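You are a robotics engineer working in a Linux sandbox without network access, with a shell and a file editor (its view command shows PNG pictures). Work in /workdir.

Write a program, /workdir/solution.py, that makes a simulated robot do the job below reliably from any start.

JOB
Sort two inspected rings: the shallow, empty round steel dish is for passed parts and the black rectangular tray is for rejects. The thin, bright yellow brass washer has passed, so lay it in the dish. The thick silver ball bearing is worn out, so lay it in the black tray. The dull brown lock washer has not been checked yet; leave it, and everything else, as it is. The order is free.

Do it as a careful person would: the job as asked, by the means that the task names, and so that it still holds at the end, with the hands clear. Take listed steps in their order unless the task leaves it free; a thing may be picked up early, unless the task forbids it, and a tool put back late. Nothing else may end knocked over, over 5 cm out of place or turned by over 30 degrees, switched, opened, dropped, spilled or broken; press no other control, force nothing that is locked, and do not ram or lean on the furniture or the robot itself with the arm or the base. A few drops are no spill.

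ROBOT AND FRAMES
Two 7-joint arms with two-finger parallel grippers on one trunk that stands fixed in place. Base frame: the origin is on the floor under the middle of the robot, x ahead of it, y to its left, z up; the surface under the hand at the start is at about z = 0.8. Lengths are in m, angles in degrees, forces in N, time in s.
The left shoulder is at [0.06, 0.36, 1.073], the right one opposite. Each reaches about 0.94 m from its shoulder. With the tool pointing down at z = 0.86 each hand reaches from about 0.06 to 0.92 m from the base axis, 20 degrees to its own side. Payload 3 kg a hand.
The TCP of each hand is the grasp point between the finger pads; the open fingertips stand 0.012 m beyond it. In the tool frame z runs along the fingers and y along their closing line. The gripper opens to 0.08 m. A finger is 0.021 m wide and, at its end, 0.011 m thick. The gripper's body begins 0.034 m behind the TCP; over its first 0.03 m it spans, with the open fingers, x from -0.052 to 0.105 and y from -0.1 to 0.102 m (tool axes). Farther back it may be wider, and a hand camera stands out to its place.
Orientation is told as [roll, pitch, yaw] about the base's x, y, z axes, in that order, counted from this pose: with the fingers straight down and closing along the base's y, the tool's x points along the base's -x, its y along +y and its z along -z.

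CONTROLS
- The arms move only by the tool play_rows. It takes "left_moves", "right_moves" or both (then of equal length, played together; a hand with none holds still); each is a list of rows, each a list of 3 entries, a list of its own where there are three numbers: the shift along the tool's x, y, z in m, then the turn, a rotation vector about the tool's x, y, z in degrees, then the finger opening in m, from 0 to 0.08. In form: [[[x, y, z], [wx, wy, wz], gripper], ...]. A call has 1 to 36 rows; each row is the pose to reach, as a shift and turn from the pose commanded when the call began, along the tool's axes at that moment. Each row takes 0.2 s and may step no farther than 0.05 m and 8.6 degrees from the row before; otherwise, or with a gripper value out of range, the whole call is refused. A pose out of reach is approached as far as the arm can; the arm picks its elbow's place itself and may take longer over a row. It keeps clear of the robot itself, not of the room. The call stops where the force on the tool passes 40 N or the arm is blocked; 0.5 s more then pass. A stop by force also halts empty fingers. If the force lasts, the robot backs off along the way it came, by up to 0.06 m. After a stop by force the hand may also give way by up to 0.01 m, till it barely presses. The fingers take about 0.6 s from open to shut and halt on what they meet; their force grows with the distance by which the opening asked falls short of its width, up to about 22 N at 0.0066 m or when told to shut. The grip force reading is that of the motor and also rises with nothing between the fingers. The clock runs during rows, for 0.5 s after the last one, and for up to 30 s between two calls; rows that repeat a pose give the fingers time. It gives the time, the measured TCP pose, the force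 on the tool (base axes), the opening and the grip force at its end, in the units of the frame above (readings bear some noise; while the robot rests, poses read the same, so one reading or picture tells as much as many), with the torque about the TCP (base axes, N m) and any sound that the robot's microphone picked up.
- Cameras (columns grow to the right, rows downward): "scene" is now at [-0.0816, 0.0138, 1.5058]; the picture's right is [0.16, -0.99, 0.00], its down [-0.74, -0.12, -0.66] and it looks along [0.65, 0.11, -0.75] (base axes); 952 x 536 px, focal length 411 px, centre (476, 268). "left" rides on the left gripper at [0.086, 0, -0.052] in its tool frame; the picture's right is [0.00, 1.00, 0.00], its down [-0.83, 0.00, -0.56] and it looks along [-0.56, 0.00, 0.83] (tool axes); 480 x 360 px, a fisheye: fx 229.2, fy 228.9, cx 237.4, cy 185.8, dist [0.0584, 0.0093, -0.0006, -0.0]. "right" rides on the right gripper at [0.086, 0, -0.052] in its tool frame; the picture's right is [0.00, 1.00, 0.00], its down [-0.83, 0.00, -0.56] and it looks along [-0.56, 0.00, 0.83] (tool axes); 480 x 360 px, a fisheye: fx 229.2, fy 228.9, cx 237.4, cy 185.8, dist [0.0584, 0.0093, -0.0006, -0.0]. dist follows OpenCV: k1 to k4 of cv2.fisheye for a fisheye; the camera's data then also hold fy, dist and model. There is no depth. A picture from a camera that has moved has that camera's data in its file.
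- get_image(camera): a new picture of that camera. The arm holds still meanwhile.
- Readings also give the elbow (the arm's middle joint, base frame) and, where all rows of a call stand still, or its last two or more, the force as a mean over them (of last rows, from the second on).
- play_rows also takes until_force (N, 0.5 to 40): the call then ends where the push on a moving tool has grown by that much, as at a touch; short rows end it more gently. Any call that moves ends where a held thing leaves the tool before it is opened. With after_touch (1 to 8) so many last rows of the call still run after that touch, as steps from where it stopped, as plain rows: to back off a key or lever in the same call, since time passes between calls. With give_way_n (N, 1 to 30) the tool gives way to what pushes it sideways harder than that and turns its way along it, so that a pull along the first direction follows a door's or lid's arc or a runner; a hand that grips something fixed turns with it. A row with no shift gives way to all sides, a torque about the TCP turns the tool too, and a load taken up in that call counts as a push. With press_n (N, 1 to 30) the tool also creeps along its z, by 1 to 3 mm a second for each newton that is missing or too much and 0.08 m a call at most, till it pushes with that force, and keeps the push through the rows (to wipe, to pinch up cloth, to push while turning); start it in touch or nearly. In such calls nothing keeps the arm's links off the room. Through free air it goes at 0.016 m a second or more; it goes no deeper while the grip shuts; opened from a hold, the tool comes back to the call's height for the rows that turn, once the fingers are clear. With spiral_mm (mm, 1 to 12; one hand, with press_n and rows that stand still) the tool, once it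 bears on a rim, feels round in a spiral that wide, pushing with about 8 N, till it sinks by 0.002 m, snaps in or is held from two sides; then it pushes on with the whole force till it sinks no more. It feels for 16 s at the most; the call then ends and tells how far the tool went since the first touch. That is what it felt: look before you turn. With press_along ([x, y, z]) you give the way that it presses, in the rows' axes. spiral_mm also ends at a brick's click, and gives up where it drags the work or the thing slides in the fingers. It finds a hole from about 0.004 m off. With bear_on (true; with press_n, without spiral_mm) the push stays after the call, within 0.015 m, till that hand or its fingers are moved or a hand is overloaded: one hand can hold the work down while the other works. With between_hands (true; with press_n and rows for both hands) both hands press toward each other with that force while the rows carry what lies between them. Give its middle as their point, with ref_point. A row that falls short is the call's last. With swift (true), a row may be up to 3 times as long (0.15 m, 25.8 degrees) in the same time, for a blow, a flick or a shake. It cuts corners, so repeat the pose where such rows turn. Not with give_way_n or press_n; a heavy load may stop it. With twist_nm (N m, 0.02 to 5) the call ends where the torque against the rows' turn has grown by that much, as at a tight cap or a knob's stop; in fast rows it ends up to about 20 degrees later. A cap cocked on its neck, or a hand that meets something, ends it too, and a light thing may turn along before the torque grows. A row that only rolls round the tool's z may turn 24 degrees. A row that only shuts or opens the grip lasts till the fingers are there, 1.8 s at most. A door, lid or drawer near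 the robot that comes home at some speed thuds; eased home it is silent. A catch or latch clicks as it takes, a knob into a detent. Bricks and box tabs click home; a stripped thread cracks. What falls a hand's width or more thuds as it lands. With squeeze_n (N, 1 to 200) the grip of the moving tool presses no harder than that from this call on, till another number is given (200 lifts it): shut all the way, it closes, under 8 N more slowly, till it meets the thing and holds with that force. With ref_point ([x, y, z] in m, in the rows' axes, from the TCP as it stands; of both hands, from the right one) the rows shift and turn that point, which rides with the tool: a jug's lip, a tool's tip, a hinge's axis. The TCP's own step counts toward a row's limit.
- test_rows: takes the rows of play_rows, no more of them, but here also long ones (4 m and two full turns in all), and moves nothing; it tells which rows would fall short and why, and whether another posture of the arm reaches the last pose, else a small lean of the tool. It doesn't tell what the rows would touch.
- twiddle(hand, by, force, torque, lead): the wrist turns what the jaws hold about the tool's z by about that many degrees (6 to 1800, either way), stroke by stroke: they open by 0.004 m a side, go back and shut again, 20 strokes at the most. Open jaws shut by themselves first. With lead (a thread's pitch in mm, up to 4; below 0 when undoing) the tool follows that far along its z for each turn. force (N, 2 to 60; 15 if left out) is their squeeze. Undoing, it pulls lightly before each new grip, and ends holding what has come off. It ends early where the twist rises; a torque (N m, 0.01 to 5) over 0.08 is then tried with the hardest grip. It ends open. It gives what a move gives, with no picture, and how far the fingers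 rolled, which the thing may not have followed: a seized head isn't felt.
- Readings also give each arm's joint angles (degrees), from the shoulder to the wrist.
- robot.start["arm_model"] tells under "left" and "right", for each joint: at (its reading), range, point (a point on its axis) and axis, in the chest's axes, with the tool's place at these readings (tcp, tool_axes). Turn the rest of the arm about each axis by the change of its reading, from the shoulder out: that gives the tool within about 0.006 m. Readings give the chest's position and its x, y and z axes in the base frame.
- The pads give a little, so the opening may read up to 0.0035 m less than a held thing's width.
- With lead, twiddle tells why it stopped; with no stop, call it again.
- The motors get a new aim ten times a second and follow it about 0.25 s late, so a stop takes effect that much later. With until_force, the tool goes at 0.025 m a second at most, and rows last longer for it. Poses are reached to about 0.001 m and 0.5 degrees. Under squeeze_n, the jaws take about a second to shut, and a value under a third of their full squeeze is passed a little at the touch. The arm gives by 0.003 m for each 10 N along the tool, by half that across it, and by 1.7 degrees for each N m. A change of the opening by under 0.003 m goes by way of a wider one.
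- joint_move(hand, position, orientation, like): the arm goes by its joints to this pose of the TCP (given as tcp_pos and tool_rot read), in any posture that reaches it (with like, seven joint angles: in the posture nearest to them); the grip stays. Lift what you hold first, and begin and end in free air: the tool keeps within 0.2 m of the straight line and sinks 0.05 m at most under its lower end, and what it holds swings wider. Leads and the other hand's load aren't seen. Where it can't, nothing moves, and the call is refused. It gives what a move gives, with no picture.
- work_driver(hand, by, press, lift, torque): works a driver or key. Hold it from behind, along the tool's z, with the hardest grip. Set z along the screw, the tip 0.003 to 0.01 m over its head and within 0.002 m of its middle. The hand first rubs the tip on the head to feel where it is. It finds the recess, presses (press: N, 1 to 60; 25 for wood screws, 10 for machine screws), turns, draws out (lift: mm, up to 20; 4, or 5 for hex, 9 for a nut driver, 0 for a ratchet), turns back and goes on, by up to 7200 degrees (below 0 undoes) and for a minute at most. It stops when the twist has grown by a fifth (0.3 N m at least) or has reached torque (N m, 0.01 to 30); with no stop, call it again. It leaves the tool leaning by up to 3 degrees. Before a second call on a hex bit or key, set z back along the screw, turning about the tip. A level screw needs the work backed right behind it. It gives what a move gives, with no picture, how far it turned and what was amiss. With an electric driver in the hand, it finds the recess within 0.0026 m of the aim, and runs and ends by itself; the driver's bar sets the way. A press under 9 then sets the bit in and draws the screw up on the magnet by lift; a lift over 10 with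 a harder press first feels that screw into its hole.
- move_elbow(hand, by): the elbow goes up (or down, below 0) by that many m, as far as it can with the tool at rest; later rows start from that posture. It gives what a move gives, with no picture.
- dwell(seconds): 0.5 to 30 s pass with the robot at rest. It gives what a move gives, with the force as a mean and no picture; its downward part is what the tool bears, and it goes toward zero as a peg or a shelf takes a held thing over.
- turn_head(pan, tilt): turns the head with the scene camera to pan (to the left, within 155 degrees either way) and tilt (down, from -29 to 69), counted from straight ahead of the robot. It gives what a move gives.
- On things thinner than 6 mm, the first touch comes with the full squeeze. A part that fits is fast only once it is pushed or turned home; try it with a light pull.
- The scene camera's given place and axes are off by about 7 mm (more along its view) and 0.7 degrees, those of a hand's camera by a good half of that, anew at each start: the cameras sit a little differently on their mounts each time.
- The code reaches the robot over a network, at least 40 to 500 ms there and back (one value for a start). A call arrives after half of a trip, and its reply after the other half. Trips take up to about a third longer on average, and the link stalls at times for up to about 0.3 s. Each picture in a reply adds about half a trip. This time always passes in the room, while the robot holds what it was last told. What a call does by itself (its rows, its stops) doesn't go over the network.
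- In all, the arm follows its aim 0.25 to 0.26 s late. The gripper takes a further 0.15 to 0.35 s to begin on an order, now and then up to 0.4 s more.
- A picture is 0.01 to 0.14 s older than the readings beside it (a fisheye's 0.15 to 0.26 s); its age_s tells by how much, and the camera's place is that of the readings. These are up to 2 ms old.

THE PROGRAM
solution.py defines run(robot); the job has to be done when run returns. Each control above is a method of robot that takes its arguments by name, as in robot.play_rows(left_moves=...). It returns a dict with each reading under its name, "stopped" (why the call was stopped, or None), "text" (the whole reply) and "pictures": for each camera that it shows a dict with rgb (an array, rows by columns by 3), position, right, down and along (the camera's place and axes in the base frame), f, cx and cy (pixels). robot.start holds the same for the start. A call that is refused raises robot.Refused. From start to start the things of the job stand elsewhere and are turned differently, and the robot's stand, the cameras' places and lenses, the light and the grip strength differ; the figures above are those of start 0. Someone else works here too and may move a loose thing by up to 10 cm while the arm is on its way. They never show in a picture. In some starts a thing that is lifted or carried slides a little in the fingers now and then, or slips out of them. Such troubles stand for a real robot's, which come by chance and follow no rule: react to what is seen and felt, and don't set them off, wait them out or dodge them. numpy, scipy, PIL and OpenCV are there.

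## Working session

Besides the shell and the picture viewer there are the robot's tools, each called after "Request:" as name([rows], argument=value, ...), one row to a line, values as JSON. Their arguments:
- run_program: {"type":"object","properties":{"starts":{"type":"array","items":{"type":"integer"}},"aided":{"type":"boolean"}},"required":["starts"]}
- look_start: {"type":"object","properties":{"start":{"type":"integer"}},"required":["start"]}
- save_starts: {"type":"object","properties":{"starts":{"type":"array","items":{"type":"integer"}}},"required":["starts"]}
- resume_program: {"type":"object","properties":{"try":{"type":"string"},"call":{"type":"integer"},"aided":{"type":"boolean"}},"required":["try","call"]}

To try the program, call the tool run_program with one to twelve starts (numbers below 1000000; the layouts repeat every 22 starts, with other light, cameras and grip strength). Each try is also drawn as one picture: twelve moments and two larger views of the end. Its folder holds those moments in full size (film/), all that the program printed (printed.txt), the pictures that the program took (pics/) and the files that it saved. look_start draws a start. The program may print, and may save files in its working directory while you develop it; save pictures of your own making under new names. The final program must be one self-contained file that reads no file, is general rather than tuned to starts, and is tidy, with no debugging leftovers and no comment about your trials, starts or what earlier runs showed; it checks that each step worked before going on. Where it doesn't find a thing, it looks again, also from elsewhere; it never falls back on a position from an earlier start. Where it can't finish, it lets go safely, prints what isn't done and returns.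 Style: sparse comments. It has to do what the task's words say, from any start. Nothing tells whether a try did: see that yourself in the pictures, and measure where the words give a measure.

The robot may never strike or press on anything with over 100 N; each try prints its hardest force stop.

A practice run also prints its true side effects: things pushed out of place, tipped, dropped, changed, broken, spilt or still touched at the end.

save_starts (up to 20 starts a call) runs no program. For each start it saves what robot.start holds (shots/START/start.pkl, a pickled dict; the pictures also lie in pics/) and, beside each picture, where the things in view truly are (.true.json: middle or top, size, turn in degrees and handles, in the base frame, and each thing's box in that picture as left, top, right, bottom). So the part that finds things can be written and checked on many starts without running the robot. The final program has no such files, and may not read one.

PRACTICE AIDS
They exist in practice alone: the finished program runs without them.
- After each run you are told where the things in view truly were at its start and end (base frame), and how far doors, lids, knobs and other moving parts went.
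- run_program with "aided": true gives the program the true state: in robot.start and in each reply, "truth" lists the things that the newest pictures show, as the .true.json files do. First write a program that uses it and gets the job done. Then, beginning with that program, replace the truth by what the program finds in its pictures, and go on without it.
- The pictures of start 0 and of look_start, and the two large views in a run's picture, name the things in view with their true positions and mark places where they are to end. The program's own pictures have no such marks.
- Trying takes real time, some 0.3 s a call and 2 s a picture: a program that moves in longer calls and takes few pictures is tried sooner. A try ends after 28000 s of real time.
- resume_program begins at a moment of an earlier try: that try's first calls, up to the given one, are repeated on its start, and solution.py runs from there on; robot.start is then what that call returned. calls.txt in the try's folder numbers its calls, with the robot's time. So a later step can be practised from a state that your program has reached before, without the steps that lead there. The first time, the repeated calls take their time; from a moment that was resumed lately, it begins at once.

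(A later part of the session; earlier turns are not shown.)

```bash
cd /workdir; sed -n 420,820p dev/main.py
```

```text
        def fit(yaw):
            score = sum(outline_score(field, *cls.outline(yaw, inset), step) for inset in (0, TRAY_LIP)) / 2
            return *best_place(score, places, pad), yaw

        turn = 90 if like is None else 4 if area[1] - area[0] < 0.1 else 32
        coarse = max(map(fit, (0 if like is None else like.yaw) + np.arange(-turn, turn + 1, 4)), key=lambda f: f[0])
        score, middle, yaw = max(map(fit, coarse[2] + np.arange(-2, 3)), key=lambda f: f[0])
        return score, cls(middle, yaw) if like is None else cls(middle, yaw, like.contents)

    def depth(self, places):
        return (TRAY_HALF - np.abs((np.asarray(places)[..., :2] - self.middle) @ self.axes.T)).min(-1) - 0.01

    def obstacles(self):
        profile = ((0, TRAY_RIM), (0.007, TRAY_RIM), (0.014, TRAY_RIM), (0.015, TABLE + 0.03), (0.019, TABLE + 0.01))
        return np.vstack([walls(self.middle + self.outline(self.yaw, inset)[0], z, 0.008) for inset, z in profile])

    def note_contents(self, views):
        points = find_clutter(views, around(self.middle, 0.22), FLOOR + 0.004)
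        self.contents = (points[self.depth(points) > 0.02] - self.middle) @ self.axes.T

    def clutter(self):
        return self.middle + self.contents @ self.axes

    def spots(self, arm):
        places = self.middle + grid((-0.105, 0.106, -0.06, 0.061), 0.015).reshape(-1, 2) @ self.axes
        costs = 1500 * np.clip(0.045 - room_at(places, self.clutter()), 0, None) + 150 * distance(places, self.middle)
        return list(zip(costs, places))


def room_at(places, points):
    return cKDTree(points).query(places)[0] if len(points) else np.ones(len(places))


def find_clutter(views, area, z):
    """Places with edges in every near view of them; glints move with the view and drop out."""
    places = grid(area, 0.002)
    weakest = np.full(places.shape[:2], np.inf)
    for view in views:
        slope, seen = view.slopes(places, z)
        seen &= view.pixel(places) < 0.0028
        weakest[seen] = np.minimum(weakest, ndimage.maximum_filter(np.abs(slope), 5))[seen]
    return places[ndimage.binary_erosion((weakest > 0.06) & np.isfinite(weakest), np.ones((3, 3)))]


def find_carton(views):
    """Obstacle points round the space that stands on the bench and looks like cardboard from all views."""
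    places = grid((0.3, 1.2, -0.8, 0.8), 0.01)
    masks = []
    for view in views:
        r, g, b = np.moveaxis(blur(view.rgb, 1), -1, 0)
        orange = ((r - b > 0.4 * r + 5) & (g - b > 0.15 * r) & (r - g > 0.08 * r)).astype(np.uint8)
        masks.append(cv2.morphologyEx(orange, cv2.MORPH_CLOSE, np.ones((9, 9), np.uint8)).astype(np.float32))
    levels = []
    for z in TABLE + np.arange(0.015, 0.12, 0.02):
        samples = [view.sample(places, z, mask) for view, mask in zip(views, masks)]
        hits = sum((value > 0.5) & seen for value, seen in samples)
        misses = sum((value <= 0.5) & seen for value, seen in samples)
        levels.append((hits >= 2) & (hits >= 3 * misses))
    footprint = ndimage.binary_opening(np.mean(levels, 0) > 0.8, np.ones((3, 3)))
    footprint = ndimage.binary_closing(footprint, np.ones((5, 5)))
    sides = places[footprint & ~ndimage.binary_erosion(footprint)]
    top = walls(places[::2, ::2][footprint[::2, ::2]], CARTON_TOP, 0.02)
    return np.vstack([top] + [walls(sides, z, 0.02) for z in np.linspace(TABLE + 0.03, CARTON_TOP, 7)])


def find_front_edge(views):
    """The x of the long edge across the near side of the bench."""
    places = grid((WITHIN_REACH[0], 0.5, -0.45, 0.45), 0.003)
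    across = edge_field(views, places, TABLE)[0].mean(1)
    return places[across.argmax(), 0, 0] if across.max() > 0.3 else WITHIN_REACH[0]


def find_basin(views):
    rims = [(BASIN_RADIUS - lip, BASIN_RIM, 0.5) for lip in (0, 0.01)]
    score, middle = find_round(views, (0.5, 1.25, -0.6, 0.6), rims)
    if score < 0.28:
        return np.zeros((0, 4))
    profile = ((BASIN_RADIUS, BASIN_RIM), (BASIN_RADIUS - 0.01, TABLE + 0.05), (BASIN_RADIUS - 0.04, BASIN_RIM + 0.025))
    return np.vstack([walls(middle + circle(r, 6)[0], z, 0.015) for r, z in profile])


# ---------------------------------------------------------------- arms


def lean_of(pose):
    return Rotation.from_rotvec([pose[5], -pose[4], 0], degrees=True).as_matrix()


def tool_axes(pose):
    c, s = unit(pose[3])
    return lean_of(pose) @ np.array([[c, -s, 0], [s, c, 0], [0, 0, 1]]) @ DOWN


def at_height(pose, z):
    return np.r_[pose[:2], z, pose[3:]]


def touching(spot, level, yaw, lean, pinch=0.0):
    """The pose whose fingertips touch the level, with their point at tool x = pinch over the spot."""
    pose = np.r_[0, 0, 0, yaw, lean]
    axes = tool_axes(pose)
    pose[:2] = spot - (axes @ [pinch, 0, TIP])[:2]
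    pose[2] = level - TIP * axes[2, 2] + PAD * abs(axes[2, 0]) + 0.025 * abs(axes[2, 1])
    return pose


def finger_boxes(opening):
    """The fingers together with the gap that they close over."""
    tips, knuckles = opening / 2 + 0.011, opening / 2 + 0.027
    return np.array([[[-PAD, -tips, -0.01], [PAD, tips, TIP]], [[-PAD, -knuckles, -0.034], [PAD, knuckles, -0.008]]])


def box_distance(points, low, high):
    """Signed distance of points from a box."""
    over = np.maximum(low - points, points - high)
    return np.linalg.norm(np.maximum(over, 0), axis=-1) + np.minimum(over.max(-1), 0)


class Arm:
    def __init__(self, name, start):
        self.name, self.side = name, 1 if name == "left" else -1
        shoulder = np.array(start["arm_model"][name]["point"][0])
        self.shoulder = np.array(start["chest position"]) + shoulder @ np.array(start["chest axes"])
        self.mount = np.zeros(3)
        self.pose = np.zeros(6)
        self.held = self.taken_at = None
        self.read(start)
        self.opening = min(self.width, 0.08)

    def read(self, reply, yaw_near=None):
        axes = Rotation.from_euler("xyz", reply[self.name + "_tool_rot"], degrees=True).as_matrix() @ DOWN
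        off = np.linalg.norm(axes[:2, 2])
        lean = axes[:2, 2] / max(off, 1e-9) * np.degrees(np.arctan2(off, -axes[2, 2]))
        pose = np.r_[reply[self.name + "_tcp_pos"], 0, lean]
        twist = lean_of(pose).T @ axes @ DOWN
        near = self.pose[3] if yaw_near is None else yaw_near
        pose[3] = near + (np.degrees(np.arctan2(twist[1, 0], twist[0, 0])) - near + 180) % 360 - 180
        self.pose, self.width = pose, reply[self.name + "_width"]
        self.swivel = reply[self.name + "_joint angles"][2]

    def stop(self, x, y, yaw):
        return np.array([x, self.side * y, HIGH, self.side * yaw, 0, 0])

    def bearing_to(self, place):
        dx, dy = place[:2] - self.shoulder[:2]
        return np.degrees(np.arctan2(dy, dx))

    def headings(self, place):
        """(cost, yaw) for the yaws that the wrist allows at a place."""
        return [(0.12 * abs(turn - 15), self.bearing_to(place) - self.side * turn) for turn in range(-90, 181, 15)]

    def wrist(self, pose, axes):
        back = pose[:3] - 0.207 * axes[:, 2]
        out = back - self.shoulder
        out -= axes[:, 2] * (out @ axes[:, 2])
        return back - 0.088 * out / np.linalg.norm(out)

    def stretch(self, pose):
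        return np.linalg.norm(self.wrist(pose, tool_axes(pose)) - self.shoulder)

    def intrusion(self, pose, opening, obstacles, slack=0.0):
        """How far the hand and wrist cut into the obstacles' margins; infinite where the pose is out of reach."""
        axes = tool_axes(pose)
        wrist = self.wrist(pose, axes)
        if not STRETCH[0] - slack < np.linalg.norm(wrist - self.shoulder) < STRETCH[1] + slack:
            return np.inf
        across_the_chest = pose[0] < 0.06 - 0.7 * self.side * pose[1] - slack
        lowest = pose[2] + (HAND_BOXES * axes[2]).min(1).sum(1).min()
        if across_the_chest or lowest < TABLE + 0.015:
            return np.inf
        near = obstacles[distance(obstacles, pose) < 0.33]
        if not len(near):
            return 0.0
        local = (near[:, :3] - pose[:3]) @ axes
        boxes = np.concatenate([HAND_BOXES, finger_boxes(opening)])
        gaps = [box_distance(local, *box) for box in boxes]
        back = np.r_[-unit(self.bearing_to(wrist)), 0.25]
        gaps += [np.linalg.norm(near[:, :3] - wrist - along * back, axis=1) - 0.08 for along in (0, 0.08)]
        return max(0.0, (near[:, 3] - np.min(gaps, 0)).max())

    def calibrate(self, sightings, ring):
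        """Corrects the camera's place on the hand so that all sightings of a resting ring agree; gives its place."""
        rows, values = [np.c_[np.zeros((3, 2)), 0.15 * np.eye(3)]], [np.zeros(3)]
        for place, level, view, mount in sightings:
            ray = raised(place, level + ring.thickness) - view.origin
            effect = view.axes.T[:2] - np.outer(ray[:2] / ray[2], view.axes.T[2])
            rows.append(np.c_[np.eye(2), -effect])
            values.append(place + effect @ (self.mount - mount))
        solution = np.linalg.lstsq(np.vstack(rows), np.concatenate(values), rcond=None)[0]
        self.mount = self.mount + solution[2:]
        return solution[:2]


def row_fractions(count):
    """Progress along a move, row by row, with a soft start and a soft stop."""
    speed = np.r_[0.3, 0.7, np.ones(count - 1), 0.7, 0.35, 0.1]
    return np.r_[np.cumsum(speed) / speed.sum(), 1]


# ---------------------------------------------------------------- the job


class Job:
    def __init__(self, robot):
        self.robot = robot
        self.arms = [Arm(name, robot.start) for name in ("left", "right")]
        self.vessels = {WASHER: None, BEARING: None}
        self.furniture = np.zeros((0, 4))
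        self.workspace = WITHIN_REACH
        self.scenery = np.zeros((0, 2))
        self.views = []
        self.close_views = []
        self.surveys = 0
        self.places = {}
        self.failed = []
        self.pushed = []
        self.active = None

    # ---- moving

    def play(self, paths, **options):
        moves = {}
        for arm, poses in paths.items():
            axes = tool_axes(arm.pose)
            moves[arm.name + "_moves"] = [
                [(axes.T @ (pose[:3] - arm.pose[:3])).tolist(),
                 Rotation.from_matrix(axes.T @ tool_axes(pose)).as_rotvec(degrees=True).tolist(), float(arm.opening)]
                for pose in poses]
        try:
            reply = self.robot.play_rows(**moves, **options)
        except self.robot.Refused as refusal:
            raise Setback(f"a move was refused: {refusal}")
        for arm in self.arms:
            arm.read(reply, (arm.pose[3] + paths[arm][-1][3]) / 2 if arm in paths else None)
        for arm in self.arms:
            if arm.held and arm.width < 1.2 * arm.held.radius:
                ring, arm.held = arm.held, None
                self.places[ring] = arm.pose[:2]
                raise Slip(f"the {ring.name} slipped out of the fingers")
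        return reply["stopped"] or ""

    def move(self, goals, step=0.035, retrace=True):
        """Moves the arms in straight lines; where they get stuck, they go back the way they came."""
        starts, stalls = {arm: arm.pose for arm in goals}, 0
        while stalls < 2:
            ways = {arm: goal - arm.pose for arm, goal in goals.items()}
            count = max(max(np.linalg.norm(way[:3]) / step, (abs(way[3]) + np.linalg.norm(way[4:])) / 7)
                        for way in ways.values())
            share = min(1.0, 22 / max(count, 1))
            fractions = share * row_fractions(max(1, int(np.ceil(count * share))))
            aims = {arm: arm.pose + np.outer(fractions, way) for arm, way in ways.items()}
            stopped = self.play(aims)
            if "force" in stopped or "blocked" in stopped:
                raise Setback("the arm met something on its way")
            errors = np.abs([aims[arm][-1] - arm.pose for arm in goals])
            if errors[:, :3].max() > 0.006 or errors[:, 3:].max() > 3:
                stalls += 1
            elif share == 1:
                return
        if retrace:
            self.move({arm: at_height(pose, max(pose[2], arm.pose[2])) for arm, pose in starts.items()}, step, False)
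        raise Setback("the arm fell short of a pose")

    def lower(self, arm, z, step, force):
        """Goes straight down to z; gives the reason for the stop if it touched something on the way."""
        while arm.pose[2] > z + 0.001:
            heights = np.maximum(arm.pose[2] - step * np.arange(1, 37), z)
            heights = heights[:np.argmin(heights) + 1]
            stopped = self.play({arm: [at_height(arm.pose, h) for h in heights]}, until_force=force)
            if stopped:
                return stopped
            if arm.pose[2] > heights[-1] + 0.004:
                raise Setback("the arm fell short of a pose")
            if heights[-1] <= z:
                break
        return ""

    def touch_down(self, arm, z):
        """Creeps onto a surface near the height z. A hard stop may leave the hand off it, so it then feels again."""
        for _ in range(3):
            stopped = self.lower(arm, z - 0.008, 0.0004, 3)
            if "limit" not in stopped:
                break
        return stopped

    def set_fingers(self, arm, opening, **options):
        arm.opening = opening
        self.play({arm: [arm.pose] * 4}, **options)

    def rise(self, arm, z):
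        if arm.pose[2] < z - 0.005:
            self.move({arm: at_height(arm.pose, z)}, 0.02)

    def raise_elbow(self, arm):
        """An elbow that is left to wander aside ends up running a shoulder joint into its stop."""
        if abs(arm.swivel) > 33:
            with suppress(self.robot.Refused):
                arm.read(self.robot.move_elbow(hand=arm.name, by=0.3))

    def obstacles(self):
        return np.vstack([self.furniture] + [v.obstacles() for v in self.vessels.values() if v])

    def travel(self, arm, goal):
        """Goes to a pose above the rims by the first route that is clear."""
        self.rise(arm, CARRY if goal[2] < HOVER or arm.held else HOVER)
        self.raise_elbow(arm)
        start, obstacles = arm.pose, self.obstacles()
        way = goal - start
        aside = np.r_[-way[1], way[0], 0, 0, 0, 0] / max(distance(start, goal), 1e-6)

        def above(pose):
            reach = distance(pose, arm.shoulder)
            return np.r_[pose[:2] - unit(arm.bearing_to(pose)) * max(reach - 0.72, 0), HIGH, pose[3:]]

        routes = [[goal]] + [[start + way / 2 + aside * shift, goal] for shift in (0.07, -0.07, 0.15, -0.15)]
        routes += [[above(start), goal], [above(goal), goal], [above(start), above(goal), goal]]

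        def intrusion(route):
            poses = [a + (b - a) * f for a, b in zip([start] + route, route) for f in np.linspace(0.1, 1, 10)]
            return round(max(arm.intrusion(pose, arm.width, obstacles, 0.01) for pose in poses), 3)

        route = next((r for r in routes if intrusion(r) == 0), None) or min(routes[::-1], key=intrusion)
        for pose in route:
            self.move({arm: pose}, 0.022 if arm.held else 0.035)

    def use(self, arm):
        """Makes room for this arm by parking the other; parks both if there is none."""
        if self.active not in (None, arm):
            self.travel(self.active, self.active.stop(*PARK))
        self.active = arm

    @contextmanager
    def trying(self, arm, pose):
        """Notes a pose that leads to a setback, so that the next try prefers another."""
        try:
            yield
        except Setback as setback:
            if not isinstance(setback, Slip):
                self.failed.append((arm, pose))
            raise

    def choose(self, arm, options, opening, small=(), clutter=(), limit=0.012):
        """The cheapest (cost, pose) among the options, counting tight clearances, a cramped arm and failures."""
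        obstacles = np.vstack([self.obstacles(), *small])
        best = (np.inf, None)
        for cost, pose in sorted(options, key=lambda option: option[0]):
            if cost >= best[0]:
                break
            cost += 60 * sum(a is arm and np.linalg.norm(p[:3] - pose[:3]) < 0.03 and abs(p[3] - pose[3]) < 25
                             for a, p in self.failed)
            cost += 1500 * max(CRAMPED - arm.stretch(pose), 0)
            if len(clutter):
                local = (clutter - pose[:2]) @ unit(pose[3] + np.array([0, 90])).T
                half = np.array([PAD, opening / 2 + 0.011])
                cost += 3000 * np.clip(0.008 - box_distance(local, -half, half).min(), 0, 0.014)
            if cost < best[0]:
                intrusion = arm.intrusion(pose, opening, obstacles)
                if intrusion <= limit and cost + 25000 * intrusion < best[0]:
                    best = (cost + 25000 * intrusion, pose)
        return best

    # ---- looking

    def look(self, arm):
        return View(self.robot.get_image(camera=arm.name)["pictures"][arm.name], arm)

    def survey(self):
        """Looks the bench over with all cameras, each time from other places."""
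        self.use(None)
        self.move({arm: at_height(arm.pose, max(arm.pose[2], HIGH)) for arm in self.arms})
        views = []
        for arm in self.arms:
            self.raise_elbow(arm)
            arm.opening = 0.08
        for stop in SURVEYS[self.surveys % len(SURVEYS)]:
            self.move({arm: arm.stop(*stop) for arm in self.arms})
            views += [self.look(arm) for arm in self.arms]
        self.move({arm: arm.stop(*PARK) for arm in self.arms})
        if not self.surveys:
            self.workspace = (find_front_edge(views) - 0.005, *WITHIN_REACH[1:])
            self.scenery = find_clutter(views, self.workspace, FLOOR)
        self.surveys += 1
        self.robot.turn_head(pan=0, tilt=45)
        self.views = views + [View(self.robot.get_image(camera="scene")["pictures"]["scene"])]
        self.furniture = np.vstack([find_carton(self.views), find_basin(views)])
        for ring, kind in ((WASHER, Dish), (BEARING, Tray)):
            score, vessel = kind.find(views, BENCH)
            if score > kind.sure:
                self.vessels[ring] = vessel
                if kind is Tray:
                    vessel.note_contents(views)

    def level(self, place):
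        return FLOOR if any(v and v.depth(place) > 0 for v in self.vessels.values()) else TABLE

    def leads(self, ring):
        """Places where the last survey suggests the ring, the likeliest first."""
        leads = []
        for view in self.views:
            for score, place in ring.find(view, self.workspace):
```

```bash
cd /workdir; sed -n 820,1190p dev/main.py
```

```text
            for score, place in ring.find(view, self.workspace):
                weight = max(score - 0.2, 0) * (1 if view.arm else 0.5)
                same = [lead for lead in leads if distance(lead[1], place) < (0.015 if view.arm else 0.035)]
                if same:
                    max(same, key=lambda lead: lead[0])[0] += weight
                elif weight > 0:
                    leads.append([weight, place])
        tray = self.vessels[BEARING]
        for lead in leads:
            if ring is BEARING and tray.depth(lead[1]) > 0:
                lead[0] *= 0.1  # from afar, other parts in the tray look like a bearing
        return [place for _, place in sorted(leads, key=lambda lead: -lead[0])]

    def occupied(self, ring):
        """Places taken by the vessels, the furniture and the other ring."""
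        return np.vstack([self.obstacles()[:, :2], *(p for r, p in self.places.items() if r is not ring)])

    def standing(self, ring, views, area, level=TABLE):
        """(score, place, heading) where the ring seems to stand on its edge and nothing was seen at first."""
        known = cKDTree(np.vstack([self.scenery, self.occupied(ring)]))
        x0, x1, y0, y1 = widened(self.workspace, -0.02)
        return [(score, place, heading) for score, place, heading in ring.find_upright(views, area, level)
                if x0 < place[0] < x1 and y0 < place[1] < y1 and known.query(place)[0] > 0.01
                and sum(distance(place, p) < 0.02 for p in self.pushed) < 2]

    def standing_leads(self, ring):
        return [place for _, place, _ in self.standing(ring, self.views[:-1], self.workspace)]

    def sight(self, ring, view, place, half=0.15, sure=None):
        """The ring in a close view, within half of the place, or None."""
        found = [f for f in ring.find(view, around(place, half), self.level(place), 3) if view.pixel(f[1]) < 0.002]
        if not found or found[0][0] < (sure or ring.sure):
            return None
        level = self.level(found[0][1])
        again = ring.find(view, around(found[0][1], 0.012), level, 1) if level != self.level(place) else found
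        return Sighting((again or found)[0][1], level, view, view.arm.mount)

    def viewpoint(self, arm, place, unlike=()):
        """Cheapest (cost, pose) to look down on a place, turned well away from the given views."""
        out, options = unit(arm.bearing_to(place)), []
        for (cost, yaw), tilt, back in product(arm.headings(place), (0, 12, 24), (0, 0.04, 0.08, 0.12, -0.06)):
            if all(view.arm is not arm or abs(view.pose[3] - yaw) > 50 for view in unlike):
                options.append((cost + tilt + 600 * abs(back), np.r_[place - out * back, HOVER, yaw, out * tilt]))
        return self.choose(arm, options, 0.08, limit=0.003)

    def inspect(self, ring, arm, place, tries=3, unlike=()):
        """Looks closely for the ring round a place, from several sides if need be, since glare can hide it."""
        views = self.close_views = list(unlike)
        for _ in range(tries):
            pose = self.viewpoint(arm, place, views)[1]
            if pose is None:
                break
            self.use(arm)
            arm.opening = 0.08
            with self.trying(arm, pose):
                self.travel(arm, pose)
            views.append(self.look(arm))
            sighting = self.sight(ring, views[-1], place)
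            if sighting:
                self.places[ring] = sighting.place
                return sighting
        return None

    def examine(self, ring, place, tries):
        """A close sighting of the ring round a place; if it stands on its edge there, it is tipped over first."""
        arm = self.arm_for(ring, place)
        sighting = self.inspect(ring, arm, place, tries)
        for _ in range(2):
            if sighting or len(self.close_views) < 2:
                break
            found = [f for f in self.standing(ring, self.close_views, around(place, 0.15), self.level(place))
                     if f[0] > ring.sure_upright or distance(f[1], place) < 0.03]
            if not found:
                break
            _, place, heading = found[0]
            self.tip_over(ring, arm, place, heading)
            sighting = self.inspect(ring, arm, place)
        return sighting

    def locate(self, ring):
        """A close sighting of the ring: where it was last, else where a survey suggests it."""
        if ring in self.places:
            sighting = self.examine(ring, self.places[ring], 3)
            if sighting:
                return sighting
            del self.places[ring]
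            self.survey()
        visited = []
        for turn in range(len(SURVEYS)):
            if turn:
                self.survey()
            for leads in (self.leads, self.standing_leads):
                for place in [p for p in leads(ring) if all(distance(p, v) > 0.05 for v in visited)][:3]:
                    visited.append(place)
                    sighting = self.examine(ring, place, 2)
                    if sighting:
                        return sighting
        return None

    def recheck(self, ring, views):
        """Refits the ring's vessel in close views, and tells whether it has been moved."""
        old = self.vessels[ring]
        here, refined = old.find(views, around(old.middle, 0.012), old)
        there, moved = old.find(views, around(old.middle, 0.13), old)
        if there > max(1.5 * here, 0.6 * old.sure):
            self.vessels[ring] = moved
            return True
        if here > old.sure:
            self.vessels[ring] = refined
        return False

    # ---- planning

    def grasp(self, ring, arm, place, small=(), clutter=()):
        """Cheapest (cost, pose) to pinch the ring; it leans or grips off centre only for reach or room."""
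        level, options = self.level(place), []
        tilts = np.array((5, 10, 15, 22, 29) if ring is WASHER else (8, 16, 24, 32))
        for (cost, yaw), tilt in product(arm.headings(place), (0, *tilts, *-tilts)):
            if tilt:
                # A leaning finger touches down with one corner, so the ring has to be near that corner.
                from_corner = np.clip(0.25 * ring.thickness / np.sin(np.radians(abs(tilt))), 0.003, PAD)
                pinches = [(abs(tilt) * (8 if ring is WASHER else 3), np.sign(tilt) * (PAD - from_corner))]
            else:
                pinches = [(1e6 * x * x, x) for x in (0, 0.003, -0.003, 0.006, -0.006, 0.008, -0.008)]
            options += [(cost + extra, touching(place, level, yaw, tilt * unit(yaw), x)) for extra, x in pinches]
        return self.choose(arm, options, 2 * ring.radius + 0.016, small, clutter)

    def release(self, ring, arm, spots, level, yaw_now, clutter=()):
        """Cheapest (cost, pose) to lay the ring on one of the (cost, place) spots."""
        options = []
        spots = sorted(spots, key=lambda spot: spot[0] + 500 * max(distance(spot[1], arm.shoulder) - 0.78, 0))[:24]
        for extra, spot in spots:
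            out = unit(arm.bearing_to(spot))
            tilts = (0, 5, 10, 15, 20, 25, 30, 35) if distance(spot, arm.shoulder) > 0.78 else (0,)
            options += [(extra + cost + 0.08 * abs(yaw - yaw_now) + tilt, touching(spot, level, yaw, tilt * out))
                        for (cost, yaw), tilt in product(arm.headings(spot), tilts)]
        return self.choose(arm, options, 2 * ring.radius + 0.01, clutter=clutter, limit=0.005)

    def delivery(self, ring, arm, yaw_now, clutter=()):
        return self.release(ring, arm, self.vessels[ring].spots(arm), FLOOR, yaw_now, clutter)

    def handover(self, ring, arm):
        """A pose that lays the ring on free bench where the other arm can take it on."""
        places = grid((0.45, 0.62, -0.2, 0.2), 0.02).reshape(-1, 2)
        taken = self.occupied(ring)
        clutter = find_clutter(self.views[:-1], (0.4, 0.68, -0.26, 0.26), TABLE)
        lack = np.clip(0.12 - room_at(places, taken), 0, None) + np.clip(0.05 - room_at(places, clutter), 0, None)
        costs = 800 * lack + 100 * np.abs(places[:, 1])
        spots = [(cost, place) for cost, place in zip(costs, places) if self.level(place) == TABLE]
        return self.release(ring, arm, spots, TABLE, arm.pose[3], clutter)[1]

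    def arm_for(self, ring, place):
        """The arm that takes the ring from this place to its vessel most easily, else one that reaches or sees it."""
        def cost(arm):
            staying = 15 * (arm is not self.active)
            if self.vessels[ring].depth(place) > 0:
                return self.viewpoint(arm, place)[0] + 3 * staying
            taking, pose = self.grasp(ring, arm, place)
            if pose is None:
                return 2000 + self.viewpoint(arm, place)[0]
            return taking + min(self.delivery(ring, arm, pose[3])[0], 300) + staying
        return min(self.arms, key=cost)

    # ---- handling

    def neighbours(self, ring, place, views):
        """The other rings near a place as obstacles, and whatever else lies there as clutter."""
        small = []
        for other, view in product({WASHER, BEARING, LOCK_WASHER} - {ring}, views):
            for score, spot in other.find(view, around(place, 0.07), self.level(place), 2):
                if score > other.sure and distance(spot, place) > 0.8 * (ring.radius + other.radius):
                    small.append(walls(spot + circle(other.radius, 20)[0], self.level(place) + other.thickness, 0.006))
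        clutter = find_clutter(views, around(place, 0.06), self.level(place))
        return small, clutter[distance(clutter, place) > ring.radius + ring.thickness + 0.004]

    def take(self, ring, first, doubted):
        """Pinches the sighted ring and lifts it."""
        arm = first.view.arm
        second = self.inspect(ring, arm, first.place, 2, [first.view])
        if second and distance(second.place, first.place) > 0.018:
            raise Setback(f"the {ring.name} has been moved")
        sightings = [s for s in (first, second) if s]
        views = [s.view for s in sightings]
        place = arm.calibrate(sightings, ring)
        self.scenery = self.scenery[distance(self.scenery, place) > 0.03]
        for owner, vessel in self.vessels.items():
            if vessel.depth(place) > -0.13:
                self.recheck(owner, views)
        pose = self.grasp(ring, arm, place, *self.neighbours(ring, place, views))[1]
        if pose is None:
            raise Setback(f"there is no room to grip the {ring.name}")

        arm.opening = 2 * ring.radius + 0.016
        with self.trying(arm, pose):
            self.travel(arm, at_height(pose, CARRY))
            if self.lower(arm, max(CLOSE, pose[2] + 0.028), 0.004, 6):
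                raise Setback("something is in the hand's way")
        view = self.look(arm)
        last = self.sight(ring, view, place, 0.012, 0.7 * ring.sure)
        if last:
            pose[:2] += arm.calibrate(sightings + [last], ring) - place
        elif not any(distance(place, p) < 0.006 for p in doubted):
            # A rim may hide it from this close, so a place that is confirmed once more from above is trusted.
            doubted.append(place)
            elsewhere = self.sight(ring, view, place)
            self.places[ring] = elsewhere.place if elsewhere else place
            raise Setback(f"the {ring.name} is no longer seen under the hand")
        with self.trying(arm, pose):
            self.pinch(ring, arm, pose)
        arm.held, arm.taken_at = ring, pose
        self.rise(arm, CARRY)

    def pinch(self, ring, arm, pose):
        """Feels for the surface beside the ring and closes the fingers there."""
        self.move({arm: at_height(pose, arm.pose[2])})
        if self.lower(arm, pose[2] + 0.014, 0.003, 5):
            raise Setback("something is in the hand's way")
        self.move({arm: at_height(pose, pose[2] + 0.012)})
        # After failures at this place, allow for a ring that lies on top of another part.
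        perch = 0.011 if sum(distance(p, pose) < 0.02 for _, p in self.failed) > 1 else 0.005
        if not self.touch_down(arm, pose[2]) or arm.pose[2] > pose[2] + perch:
            raise Setback("the fingertips did not come down beside the ring")
        # Gently first, since fingers that snap shut can flip a thin ring.
        for squeeze in (6, 200):
            self.set_fingers(arm, 0, squeeze_n=squeeze)
            if not -0.005 < arm.width - 2 * ring.radius < 0.0008:
                self.set_fingers(arm, min(max(arm.width, 2 * ring.radius) + 0.012, 0.08))
                raise Setback(f"the fingers did not close on the {ring.name}")

    def tip_over(self, ring, arm, place, heading):
        """Nudges the top of a standing ring along its axis with the shut fingers, so that it falls flat."""
        self.pushed.append(place)
        out, obstacles, options = unit(arm.bearing_to(place)), self.obstacles(), []
        run_up, steps = PAD + ring.thickness / 2 + 0.012, np.linspace(0, ring.thickness / 2 + 0.03, 16)[1:]

        def stroke(pose, way):
            return [pose + np.r_[way * step, 0, 0, 0, 0] for step in steps]

        for (cost, yaw), way, tilt in product(arm.headings(place), unit([heading, heading + 180]), (0, 12, 24)):
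            if abs((yaw - heading + 45) % 90 - 45) < 8:
                pose = touching(place - way * run_up, self.level(place) + 1.5 * ring.radius, yaw, tilt * out)
                cost += 500 * max(0.06 - room_at([place + way * 0.03], obstacles[:, :2])[0], 0)
                if all(arm.intrusion(p, 0, obstacles) < 0.003 for p in stroke(pose, way)[2::3]):
                    options.append((cost + tilt - 8 * way[0], pose))
        pose = self.choose(arm, options, 0, limit=0.003)[1]
        if pose is None:
            return
        print(f"Tipping over what looks like the {ring.name} on its edge.")
        way = max(unit([heading, heading + 180]), key=lambda way: way @ (place - pose[:2]))
        arm.opening = 0
        with self.trying(arm, pose):
            self.travel(arm, at_height(pose, CARRY))
            if not self.lower(arm, pose[2], 0.003, 4):
                self.play({arm: stroke(pose, way)}, until_force=4)
        self.rise(arm, HOVER)

    def lay(self, arm, pose):
        """Lowers the held ring till it touches, and lets go."""
        ring = arm.held
        self.travel(arm, at_height(pose, CARRY))
        touched = self.lower(arm, pose[2] + 0.012, 0.003, 5) or self.touch_down(arm, pose[2])
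        if not touched or arm.pose[2] > pose[2] + ring.radius + 0.002:
            raise Setback(f"the {ring.name} did not come to rest where it should")
        self.let_go(arm)

    def let_go(self, arm):
        # Fingertips that press on a light vessel would drag it along as they open.
        self.move({arm: at_height(arm.pose, arm.pose[2] + 0.0015)})
        ring, arm.held = arm.held, None
        self.places[ring] = arm.pose[:2]
        self.set_fingers(arm, 2 * ring.radius + 0.01)
        self.rise(arm, HOVER)

    def deliver(self, ring, arm):
        """Carries the held ring over its vessel, looks at that once more, and lays the ring in."""
        clutter = ()
        pose = self.delivery(ring, arm, arm.pose[3])[1]
        if pose is None:
            pose = self.handover(ring, arm)
        else:
            for _ in range(3):
                with self.trying(arm, pose):
                    self.travel(arm, at_height(pose, CARRY))
                view = self.look(arm)
                moved = self.recheck(ring, [view])
                if ring is BEARING:
                    below = find_clutter([view], around(pose, 0.12), FLOOR + 0.004)
                    clutter = np.vstack([self.vessels[ring].clutter(), below])
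                pose = self.delivery(ring, arm, arm.pose[3], clutter)[1]
                if pose is None or not moved:
                    break
        if pose is None:
            raise Setback(f"there is no room to lay down the {ring.name}")
        with self.trying(arm, pose):
            self.lay(arm, pose)

    def depth_in_vessel(self, ring, sighting):
        if self.vessels[ring].depth(sighting.place) > -0.13:
            self.recheck(ring, [sighting.view])
        return self.vessels[ring].depth(sighting.place)

    def sort(self, ring):
        """Works on one ring until it is seen lying in its vessel."""
        doubted, at_wall = [], 0
        for _ in range(ATTEMPTS):
            try:
                if not (self.active and self.active.held):
                    sighting = self.locate(ring)
                    if sighting is None:
                        return False
                    depth = self.depth_in_vessel(ring, sighting)
                    at_wall += depth > ring.radius / 2
                    if depth > self.vessels[ring].well_inside or at_wall > 2 and depth > ring.radius / 2:
                        return True
                    if self.arm_for(ring, sighting.place) is not self.active:
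                        continue
                    self.take(ring, sighting, doubted)
                self.deliver(ring, self.active)
            except Setback as setback:
                print(f"Trying again: {setback}.")
        if self.active and self.active.held:
            self.put_back(self.active)
        return False

    def put_back(self, arm):
        """Lays the held ring where it was taken, or else on whatever is under the hand."""
        with suppress(Setback):
            self.lay(arm, arm.taken_at)
        if arm.held:
            with suppress(Setback):
                self.lower(arm, TABLE, 0.002, 3)
        if arm.held:
            self.let_go(arm)

    def still_home(self, ring):
        place = self.places[ring]
        scores = [f[0] for view in self.views[:-1] for f in ring.find(view, around(place, 0.012), FLOOR, 1)]
        return self.vessels[ring].depth(place) > 0 and max(scores, default=0) > ring.sure

    def work(self, left):
        """Sorts both rings, and keeps the list of those that are left up to date."""
        for _ in SURVEYS:
            self.survey()
            if all(self.vessels.values()):
                break
        else:
            raise Setback("the dish or the tray was not found")
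        for _ in range(2):
            left[:] = [ring for ring in left if not self.sort(ring)]
        self.survey()
        for ring in (WASHER, BEARING):
            if ring not in left and not self.still_home(ring):
                left.append(ring)
                if self.sort(ring):
                    left.remove(ring)


def run(robot):
    job, left = Job(robot), [WASHER, BEARING]
    try:
        job.work(left)
    except Setback as setback:
        print(f"Stopped: {setback}.")
    try:
        job.use(None)
    except Setback as setback:
        print(f"Could not park the arm: {setback}.")
    for ring in left:
        print(f"Not done: the {ring.name} is not in the {(Dish if ring is WASHER else Tray).name}.")
    if not left:
        print("Done: the brass washer lies in the steel dish and the ball bearing in the black tray.")
```

```bash
cd /workdir; cat runs/029_start324/out.txt | cut -c1-220 | head -150
```

```text
  1 t2.1 left 7  [0.6627, 0.2204, 1.0896] [0.0, 0.0, 0.0] w 0.08 [0.0, -0.2, 0.0] 
  1 t2.1 right 7  [0.6028, -0.3276, 1.0894] [0.0, 0.0, 0.0] w 0.0798 [0.6, 0.2, -0.3] 
  2 t4.8 left 10  [0.5999, 0.1705, 1.0902] [0.0, 0.0, 0.0] w 0.08 [-0.5, -0.6, -0.1] 
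  2 t4.8 right 10  [0.6005, -0.1701, 1.0901] [0.0, 0.0, 0.0] w 0.0798 [0.6, 0.7, -0.1] 
  3 pic left 0
  4 pic right 1
  5 t8.9 left 13  [0.3403, 0.1695, 1.0907] [0.0, 0.0, 0.0] w 0.08 [0.4, 0.4, 0.3] 
  5 t8.9 right 13  [0.3394, -0.1698, 1.0902] [0.0, 0.0, 0.0] w 0.0798 [-0.2, -0.6, -0.5] 
  6 pic left 2
  7 pic right 3
  8 t13.9 left 18  [0.3003, 0.6001, 1.0892] [0.2, 0.0, 30.0] w 0.08 [-0.1, -1.2, 0.8] 
  8 t13.9 right 18  [0.3003, -0.601, 1.0898] [0.0, 0.3, -30.0] w 0.0798 [-0.2, -0.1, -0.2] 
  10 pic scene 4
   > survey [array([ 0.848, -0.13 ]), array([0.731, 0.214])] 9.3s
   > leads [array([ 0.461 , -0.0486]), array([ 0.4496, -0.061 ]), array([0.576 , 0.5218])] 2.1s
   > grasp ('left', 0, array([  0.461 ,  -0.0486,   0.812 , -60.5237,   0.    ,  -0.    ])) 0.1s
   > release ('left', None) 0.2s
   > grasp ('right', 0, array([ 0.461 , -0.0486,  0.812 , 52.8334,  0.    ,  0.    ])) 0.1s
   > release ('right', 12, array([ 0.846 , -0.1306,  0.8187, 31.2761,  9.5992,  2.8027])) 0.1s
  11 t32.5 right 23  [0.4625, -0.048, 0.9196] [-0.3, 0.1, 52.8] w 0.0798 [-1.2, -0.2, -0.1] 
  12 pic right 5
   > sight ('brass washer', array([ 0.4554, -0.06  ]), array([ 0.4, -4. ])) 0.3s
   > grasp ('left', 0, array([  0.4554,  -0.06  ,   0.812 , -61.714 ,   0.    ,  -0.    ])) 0.1s
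   > release ('left', None) 0.2s
   > grasp ('right', 0, array([ 0.4554, -0.06  ,  0.812 , 52.1907,  0.    ,  0.    ])) 0.0s
   > release ('right', 12, array([ 0.846 , -0.1306,  0.8187, 31.2761,  9.5992,  2.8027])) 0.1s
  13 t37.0 right 14  [0.4549, -0.0604, 0.92] [0.0, 0.0, -7.7] w 0.0798 [0.4, -0.4, -0.8] 
  14 pic right 6
   > sight ('brass washer', array([ 0.451 , -0.0576]), array([-4. , -1.6])) 0.3s
   > calibrate (2, 'CALERR', array([0.3, 0.7]), array([2.9, 3.4, 0.5])) 0.0s
   > neighbours ([array([ 0.5013, -0.0589]), array([ 0.5013, -0.0593])], 432) 0.7s
   > grasp ('right', 16, array([ 0.4553, -0.0553,  0.812 ,  7.6351,  0.    ,  0.    ])) 0.1s
  15 t40.8 right 8  [0.455, -0.0552, 0.8904] [-0.1, -0.1, 7.6] w 0.0349 [0.3, 0.1, 0.6] 
  16 t44.1 right 13 uf [0.4558, -0.0549, 0.8415] [-0.1, -0.2, 7.6] w 0.0349 [-0.2, -0.4, 0.9] 
  17 pic right 7
   > sight ('brass washer', array([ 0.4553, -0.0547]), array([0.3, 1.3])) 0.0s
   > calibrate (3, 'CALERR', array([0.5, 1. ]), array([2.9, 3.6, 0.9])) 0.0s
  18 t46.3 right 6  [0.455, -0.055, 0.8418] [-0.1, -0.2, 7.6] w 0.0349 [-0.6, -0.3, 0.0] 
  19 t48.2 right 6 uf [0.455, -0.0549, 0.8262] [-0.1, -0.1, 7.6] w 0.0349 [-0.1, 0.8, 0.2] 
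  20 t50.1 right 6  [0.4546, -0.0547, 0.8231] [0.3, 0.1, 7.5] w 0.0349 [-0.5, 0.4, -0.7] 
  21 t57.4 right 36 uf [0.4548, -0.0549, 0.8121] [0.2, 0.1, 7.5] w 0.0349 [0.2, -0.3, 0.0] stopped in row 33 (right hand): the force on the tool changed by as much as was asked; the comm
  22 t61.1 right 4  [0.4548, -0.0548, 0.8122] [0.3, 0.1, 7.6] w 0.0179 [-0.3, 0.3, -0.1] 
  23 t62.7 right 4  [0.4548, -0.0548, 0.8122] [0.3, 0.1, 7.6] w 0.0171 [-0.7, -0.2, -0.3] 
  24 t65.2 right 9  [0.4551, -0.0555, 0.8893] [0.3, 0.1, 7.6] w 0.0171 [0.8, -0.9, -1.1] 
      TRUE brass washer [0.453, -0.055, 0.801] -> [0.453, -0.056, 0.879] tilt 1
   > release ('right', None) 0.1s
   > release ('right', 54, array([ 0.611 ,  0.059 ,  0.824 , 82.2522,  0.    ,  0.    ])) 0.1s
  25 t69.3 right 16  [0.6106, 0.0601, 0.8905] [0.1, 0.2, 82.3] w 0.0171 [0.6, 0.4, 0.2] 
      TRUE brass washer [0.453, -0.056, 0.879] -> [0.61, 0.058, 0.88] tilt 1
  26 t74.6 right 23 uf [0.6113, 0.0595, 0.8236] [0.0, 0.2, 82.3] w 0.0171 [0.2, 0.0, -0.7] 
      TRUE brass washer [0.61, 0.058, 0.88] -> [0.611, 0.057, 0.813] tilt 1
  27 t76.5 right 6  [0.6111, 0.0597, 0.8246] [0.1, 0.2, 82.3] w 0.0171 [0.4, 0.0, 0.0] 
  28 t78.5 right 4  [0.6111, 0.0597, 0.8245] [0.1, 0.2, 82.3] w 0.0291 [0.9, 0.0, 0.3] 
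      TRUE brass washer [0.611, 0.057, 0.814] -> [0.611, 0.057, 0.801] tilt 0
  29 t81.2 right 10  [0.6109, 0.0593, 0.921] [0.1, 0.2, 82.3] w 0.0291 [0.2, -0.8, -0.1] 
@@ placed brass washer [0.611 0.059]
  30 pic right 8
   > leads [array([ 0.506, -0.053]), array([ 0.8834, -0.1234]), array([0.7884, 0.1746])] 2.4s
   > grasp ('left', 0, array([  0.506 ,  -0.053 ,   0.812 , -57.7866,   0.    ,  -0.    ])) 0.0s
   > release ('left', 13, array([  0.701 ,   0.199 ,   0.816 , -44.0888,   0.    ,  -0.    ])) 0.1s
   > grasp ('right', 0, array([ 0.506 , -0.053 ,  0.812 , 49.5439,  0.    ,  0.    ])) 0.0s
   > release ('right', 38, array([  0.6253,   0.2133,   0.8183, -14.598 ,   3.5106,   3.5603])) 0.8s
  31 t91.0 right 27  [0.3002, -0.6003, 1.0874] [0.1, 0.0, -29.9] w 0.0291 [0.1, -1.2, 0.2] 
  32 t96.9 left 26  [0.506, -0.0531, 0.9209] [-0.2, -0.2, -57.6] w 0.08 [-0.2, 0.3, -0.1] 
  33 pic left 9
   > sight ('ball bearing', array([ 0.502 , -0.0594]), array([1. , 0.6])) 0.3s
   > grasp ('left', 0, array([  0.502 ,  -0.0594,   0.812 , -58.4838,   0.    ,  -0.    ])) 0.0s
   > release ('left', 13, array([  0.701 ,   0.199 ,   0.816 , -44.0888,   0.    ,  -0.    ])) 0.1s
   > grasp ('right', 0, array([ 0.502 , -0.0594,  0.812 , 49.2221,  0.    ,  0.    ])) 0.0s
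   > release ('right', 38, array([  0.6253,   0.2133,   0.8183, -14.598 ,   3.5106,   3.5603])) 0.6s
  34 t101.8 left 14  [0.5025, -0.0596, 0.9196] [0.4, 0.1, 1.4] w 0.08 [-0.1, 0.3, 0.7] 
  35 pic left 10
   > sight ('ball bearing', array([ 0.502 , -0.0594]), array([1. , 0.6])) 0.3s
   > calibrate (2, 'CALERR', array([1. , 0.6]), array([ 0., -0., -0.])) 0.0s
   > neighbours ([], 193) 0.6s
   > grasp ('left', 6, array([  0.502 ,  -0.0594,   0.812 , -58.4838,   0.    ,  -0.    ])) 0.0s
  36 t106.6 left 14  [0.502, -0.0594, 0.8892] [-0.2, -0.2, -58.5] w 0.0478 [-0.2, -0.8, 0.5] 
  37 t109.7 left 12 uf [0.5025, -0.0594, 0.8431] [-0.2, -0.2, -58.5] w 0.0478 [0.3, 0.5, 0.7] 
  38 pic left 11
   > sight ('ball bearing', array([ 0.5004, -0.057 ]), array([-0.6,  3. ])) 0.1s
   > calibrate (3, 'CALERR', array([1. , 0.9]), array([ 0.3,  0.7, -5.7])) 0.0s
  39 t112.0 left 6  [0.5014, -0.059, 0.8424] [0.3, -0.1, -58.5] w 0.0478 [-0.2, 0.1, 0.3] 
  40 t113.9 left 6 uf [0.5009, -0.0584, 0.8264] [0.3, -0.1, -58.5] w 0.0478 [0.6, -0.6, 0.4] 
  41 t116.1 left 6  [0.5026, -0.0592, 0.8244] [-0.2, 0.2, -58.5] w 0.0478 [0.1, 1.0, -0.4] 
  42 t123.8 left 36 uf [0.5027, -0.0594, 0.8121] [-0.1, 0.2, -58.5] w 0.0478 [-0.9, 0.2, 0.2] stopped in row 35 (left hand): the force on the tool changed by as much as was asked; the comma
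  43 t126.9 left 4  [0.5028, -0.0593, 0.8121] [-0.1, 0.2, -58.5] w 0.0308 [0.5, 0.4, 0.2] 
  44 t128.4 left 4  [0.5028, -0.0593, 0.8121] [-0.1, 0.2, -58.5] w 0.0305 [-0.1, 0.2, 0.5] 
  45 t130.9 left 9  [0.5027, -0.0594, 0.8895] [-0.1, 0.2, -58.5] w 0.0305 [0.3, -0.2, 0.5] 
      TRUE worn ball bearing [0.503, -0.059, 0.805] -> [0.502, -0.059, 0.882] tilt 0
   > release ('left', None) 0.1s
   > release ('left', None) 0.1s
   > release ('left', None) 0.2s
   > release ('left', 31, array([  0.8049,  -0.0889,   0.8627, -46.067 ,  25.6969, -15.4812])) 0.0s
  46 t135.8 left 19  [0.8043, -0.0893, 0.8911] [8.7, -28.8, -48.3] w 0.0305 [0.5, -0.5, -0.7] 
      TRUE worn ball bearing [0.502, -0.059, 0.882] -> [0.807, -0.091, 0.884] tilt 30
  47 t138.6 left 10 uf [0.8045, -0.0895, 0.8629] [8.7, -28.8, -48.3] w 0.0305 [-0.3, 0.6, -0.7] 
      TRUE worn ball bearing [0.807, -0.091, 0.884] -> [0.807, -0.091, 0.856] tilt 30
  48 t140.4 left 6  [0.8043, -0.0895, 0.8642] [8.7, -28.8, -48.3] w 0.0305 [-0.1, -0.2, -0.3] 
  49 t142.2 left 4  [0.8043, -0.0895, 0.8641] [8.7, -28.8, -48.3] w 0.0427 [0.4, -0.6, 0.0] 
      TRUE worn ball bearing [0.807, -0.091, 0.857] -> [0.857, -0.13, 0.808] tilt 0
  50 t144.4 left 8  [0.8047, -0.0886, 0.9205] [8.7, -28.8, -48.3] w 0.0427 [-0.3, -0.2, 0.2] 
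@@ placed ball bearing [ 0.81  -0.092]
  51 pic left 12
  52 t150.9 left 27  [0.358, 0.5218, 1.0671] [-3.0, -2.3, 21.0] w 0.0427 [0.4, 0.0, 0.0] 
  53 t153.2 left 8  [0.3003, 0.5996, 1.0905] [-0.1, 0.0, 30.0] w 0.0427 [-0.3, -0.3, 0.6] 
@@ ---------------- real job ('by_tray2', 'in_dish_wall')
  54 t155.9 left 6  [0.3003, 0.5995, 1.0905] [0.0, 0.3, 30.3] w 0.0797 [-0.3, -0.7, 0.4] 
  54 t155.9 right 6  [0.2997, -0.5999, 1.09] [0.1, 0.0, -29.9] w 0.0796 [-0.8, 0.3, 0.8] 
  55 t160.7 left 20  [0.5995, 0.1692, 1.0888] [0.1, 0.2, 0.1] w 0.0797 [-0.3, 0.1, 0.0] 
  55 t160.7 right 20  [0.6005, -0.1703, 1.0896] [-0.2, 0.3, -0.1] w 0.0796 [0.1, -0.2, 0.8] 
  56 pic left 13
  57 pic right 14
  58 t164.7 left 13  [0.3393, 0.1707, 1.089] [0.0, -0.1, 0.0] w 0.0797 [-0.7, -0.4, 0.8] 
  58 t164.7 right 13  [0.3394, -0.1707, 1.0891] [0.4, -0.2, -0.1] w 0.0796 [0.0, 1.0, 0.4] 
  59 pic left 15
  60 pic right 16
  61 t169.8 left 18  [0.3019, 0.6002, 1.0898] [-0.4, -0.3, 29.6] w 0.0797 [0.7, 0.4, -0.4] 
  61 t169.8 right 18  [0.3017, -0.5993, 1.0911] [0.0, 0.0, -29.9] w 0.0796 [0.3, -0.4, 0.0] 
  63 pic scene 17
   > survey [array([ 0.846, -0.128]), array([0.731, 0.214])] 9.2s
   > leads [array([0.6136, 0.0604]), array([0.5782, 0.5184])] 2.0s
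   > grasp ('left', 207, array([  0.6135,   0.0629,   0.8151, -88.4092,  -0.6107,  21.9915])) 0.8s
   > release ('left', None) 0.2s
   > grasp ('right', 222, array([ 0.6139,  0.0628,  0.8151, 82.2144,  2.9803, 21.7972])) 0.8s
   > release ('right', 14, array([ 0.844 , -0.1286,  0.8187, 31.4495,  9.5907,  2.8317])) 0.1s
  64 t190.2 right 27  [0.614, 0.0594, 0.918] [-0.1, 0.4, 52.0] w 0.0796 [-0.4, -0.3, 0.4] 
  65 pic right 18
   > sight ('brass washer', array([0.6112, 0.0534]), array([ 0.2, -3.6])) 0.3s
   > grasp ('left', 94, array([  0.6113,   0.0454,   0.812 , -89.0722,   0.    ,  -0.    ])) 0.6s
   > release ('left', None) 0.2s
   > grasp ('right', 167, array([ 0.6101,  0.0455,  0.812 , 81.8716,  0.    ,  0.    ])) 0.7s
   > release ('right', 14, array([ 0.844 , -0.1286,  0.8187, 31.4495,  9.5907,  2.8317])) 0.1s
  66 t195.9 right 14  [0.6104, 0.0537, 0.9202] [0.4, -0.1, -7.7] w 0.0796 [-0.1, 1.3, 0.1] 
  67 pic right 19
   > sight ('brass washer', array([0.6076, 0.0558]), array([-3.4, -1.2])) 0.3s
   > calibrate (2, 'CALERR', array([0.5, 0.6]), array([2.3, 3.1, 0.5])) 0.0s
   > recheck ('black tray', array([0.74 , 0.217]), False) 0.9s
   > neighbours ([], 893) 0.6s
   > grasp ('right', 203, array([ 0.6104,  0.0497,  0.812 , 82.1361,  0.    ,  0.    ])) 0.8s
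  68 t203.4 right 18  [0.6101, 0.0492, 0.8901] [-0.3, 0.3, 82.1] w 0.0354 [0.2, 0.3, -0.2] 
  69 t206.7 right 13 uf [0.6104, 0.0496, 0.8418] [-0.2, 0.3, 82.2] w 0.0354 [0.1, 0.7, -0.7] 
  70 pic right 20
   > sight ('brass washer', array([0.6115, 0.057 ]), array([ 0.5, -0. ])) 0.0s
   > calibrate (3, 'CALERR', array([0.6, 0.6]), array([ 2.3,  3.4, -0.3])) 0.0s
  71 t208.9 right 6  [0.6106, 0.0495, 0.842] [0.3, -0.2, 82.2] w 0.0354 [0.5, -1.0, -0.3] 
  72 t210.8 right 6 uf [0.6104, 0.0499, 0.8256] [0.3, -0.2, 82.2] w 0.0354 [-0.2, 0.7, -0.1] 
  73 t212.8 right 6  [0.6105, 0.0498, 0.8249] [-0.2, -0.2, 81.7] w 0.0354 [-0.2, -0.3, 0.1] 
  74 t218.9 right 36 uf [0.6107, 0.0495, 0.8162] [-0.2, 0.2, 81.7] w 0.0354 [-0.7, -1.1, -0.9] stopped in row 27 (right hand): the force on the tool changed by as much as was asked; the comm
  75 t222.7 right 4  [0.6108, 0.0496, 0.8162] [-0.2, 0.2, 81.7] w 0.0 [-0.3, -0.6, -1.0] 
  76 t224.6 right 4  [0.6108, 0.0496, 0.8162] [-0.2, 0.2, 81.7] w 0.0305 [0.0, -0.8, -0.1] 
```

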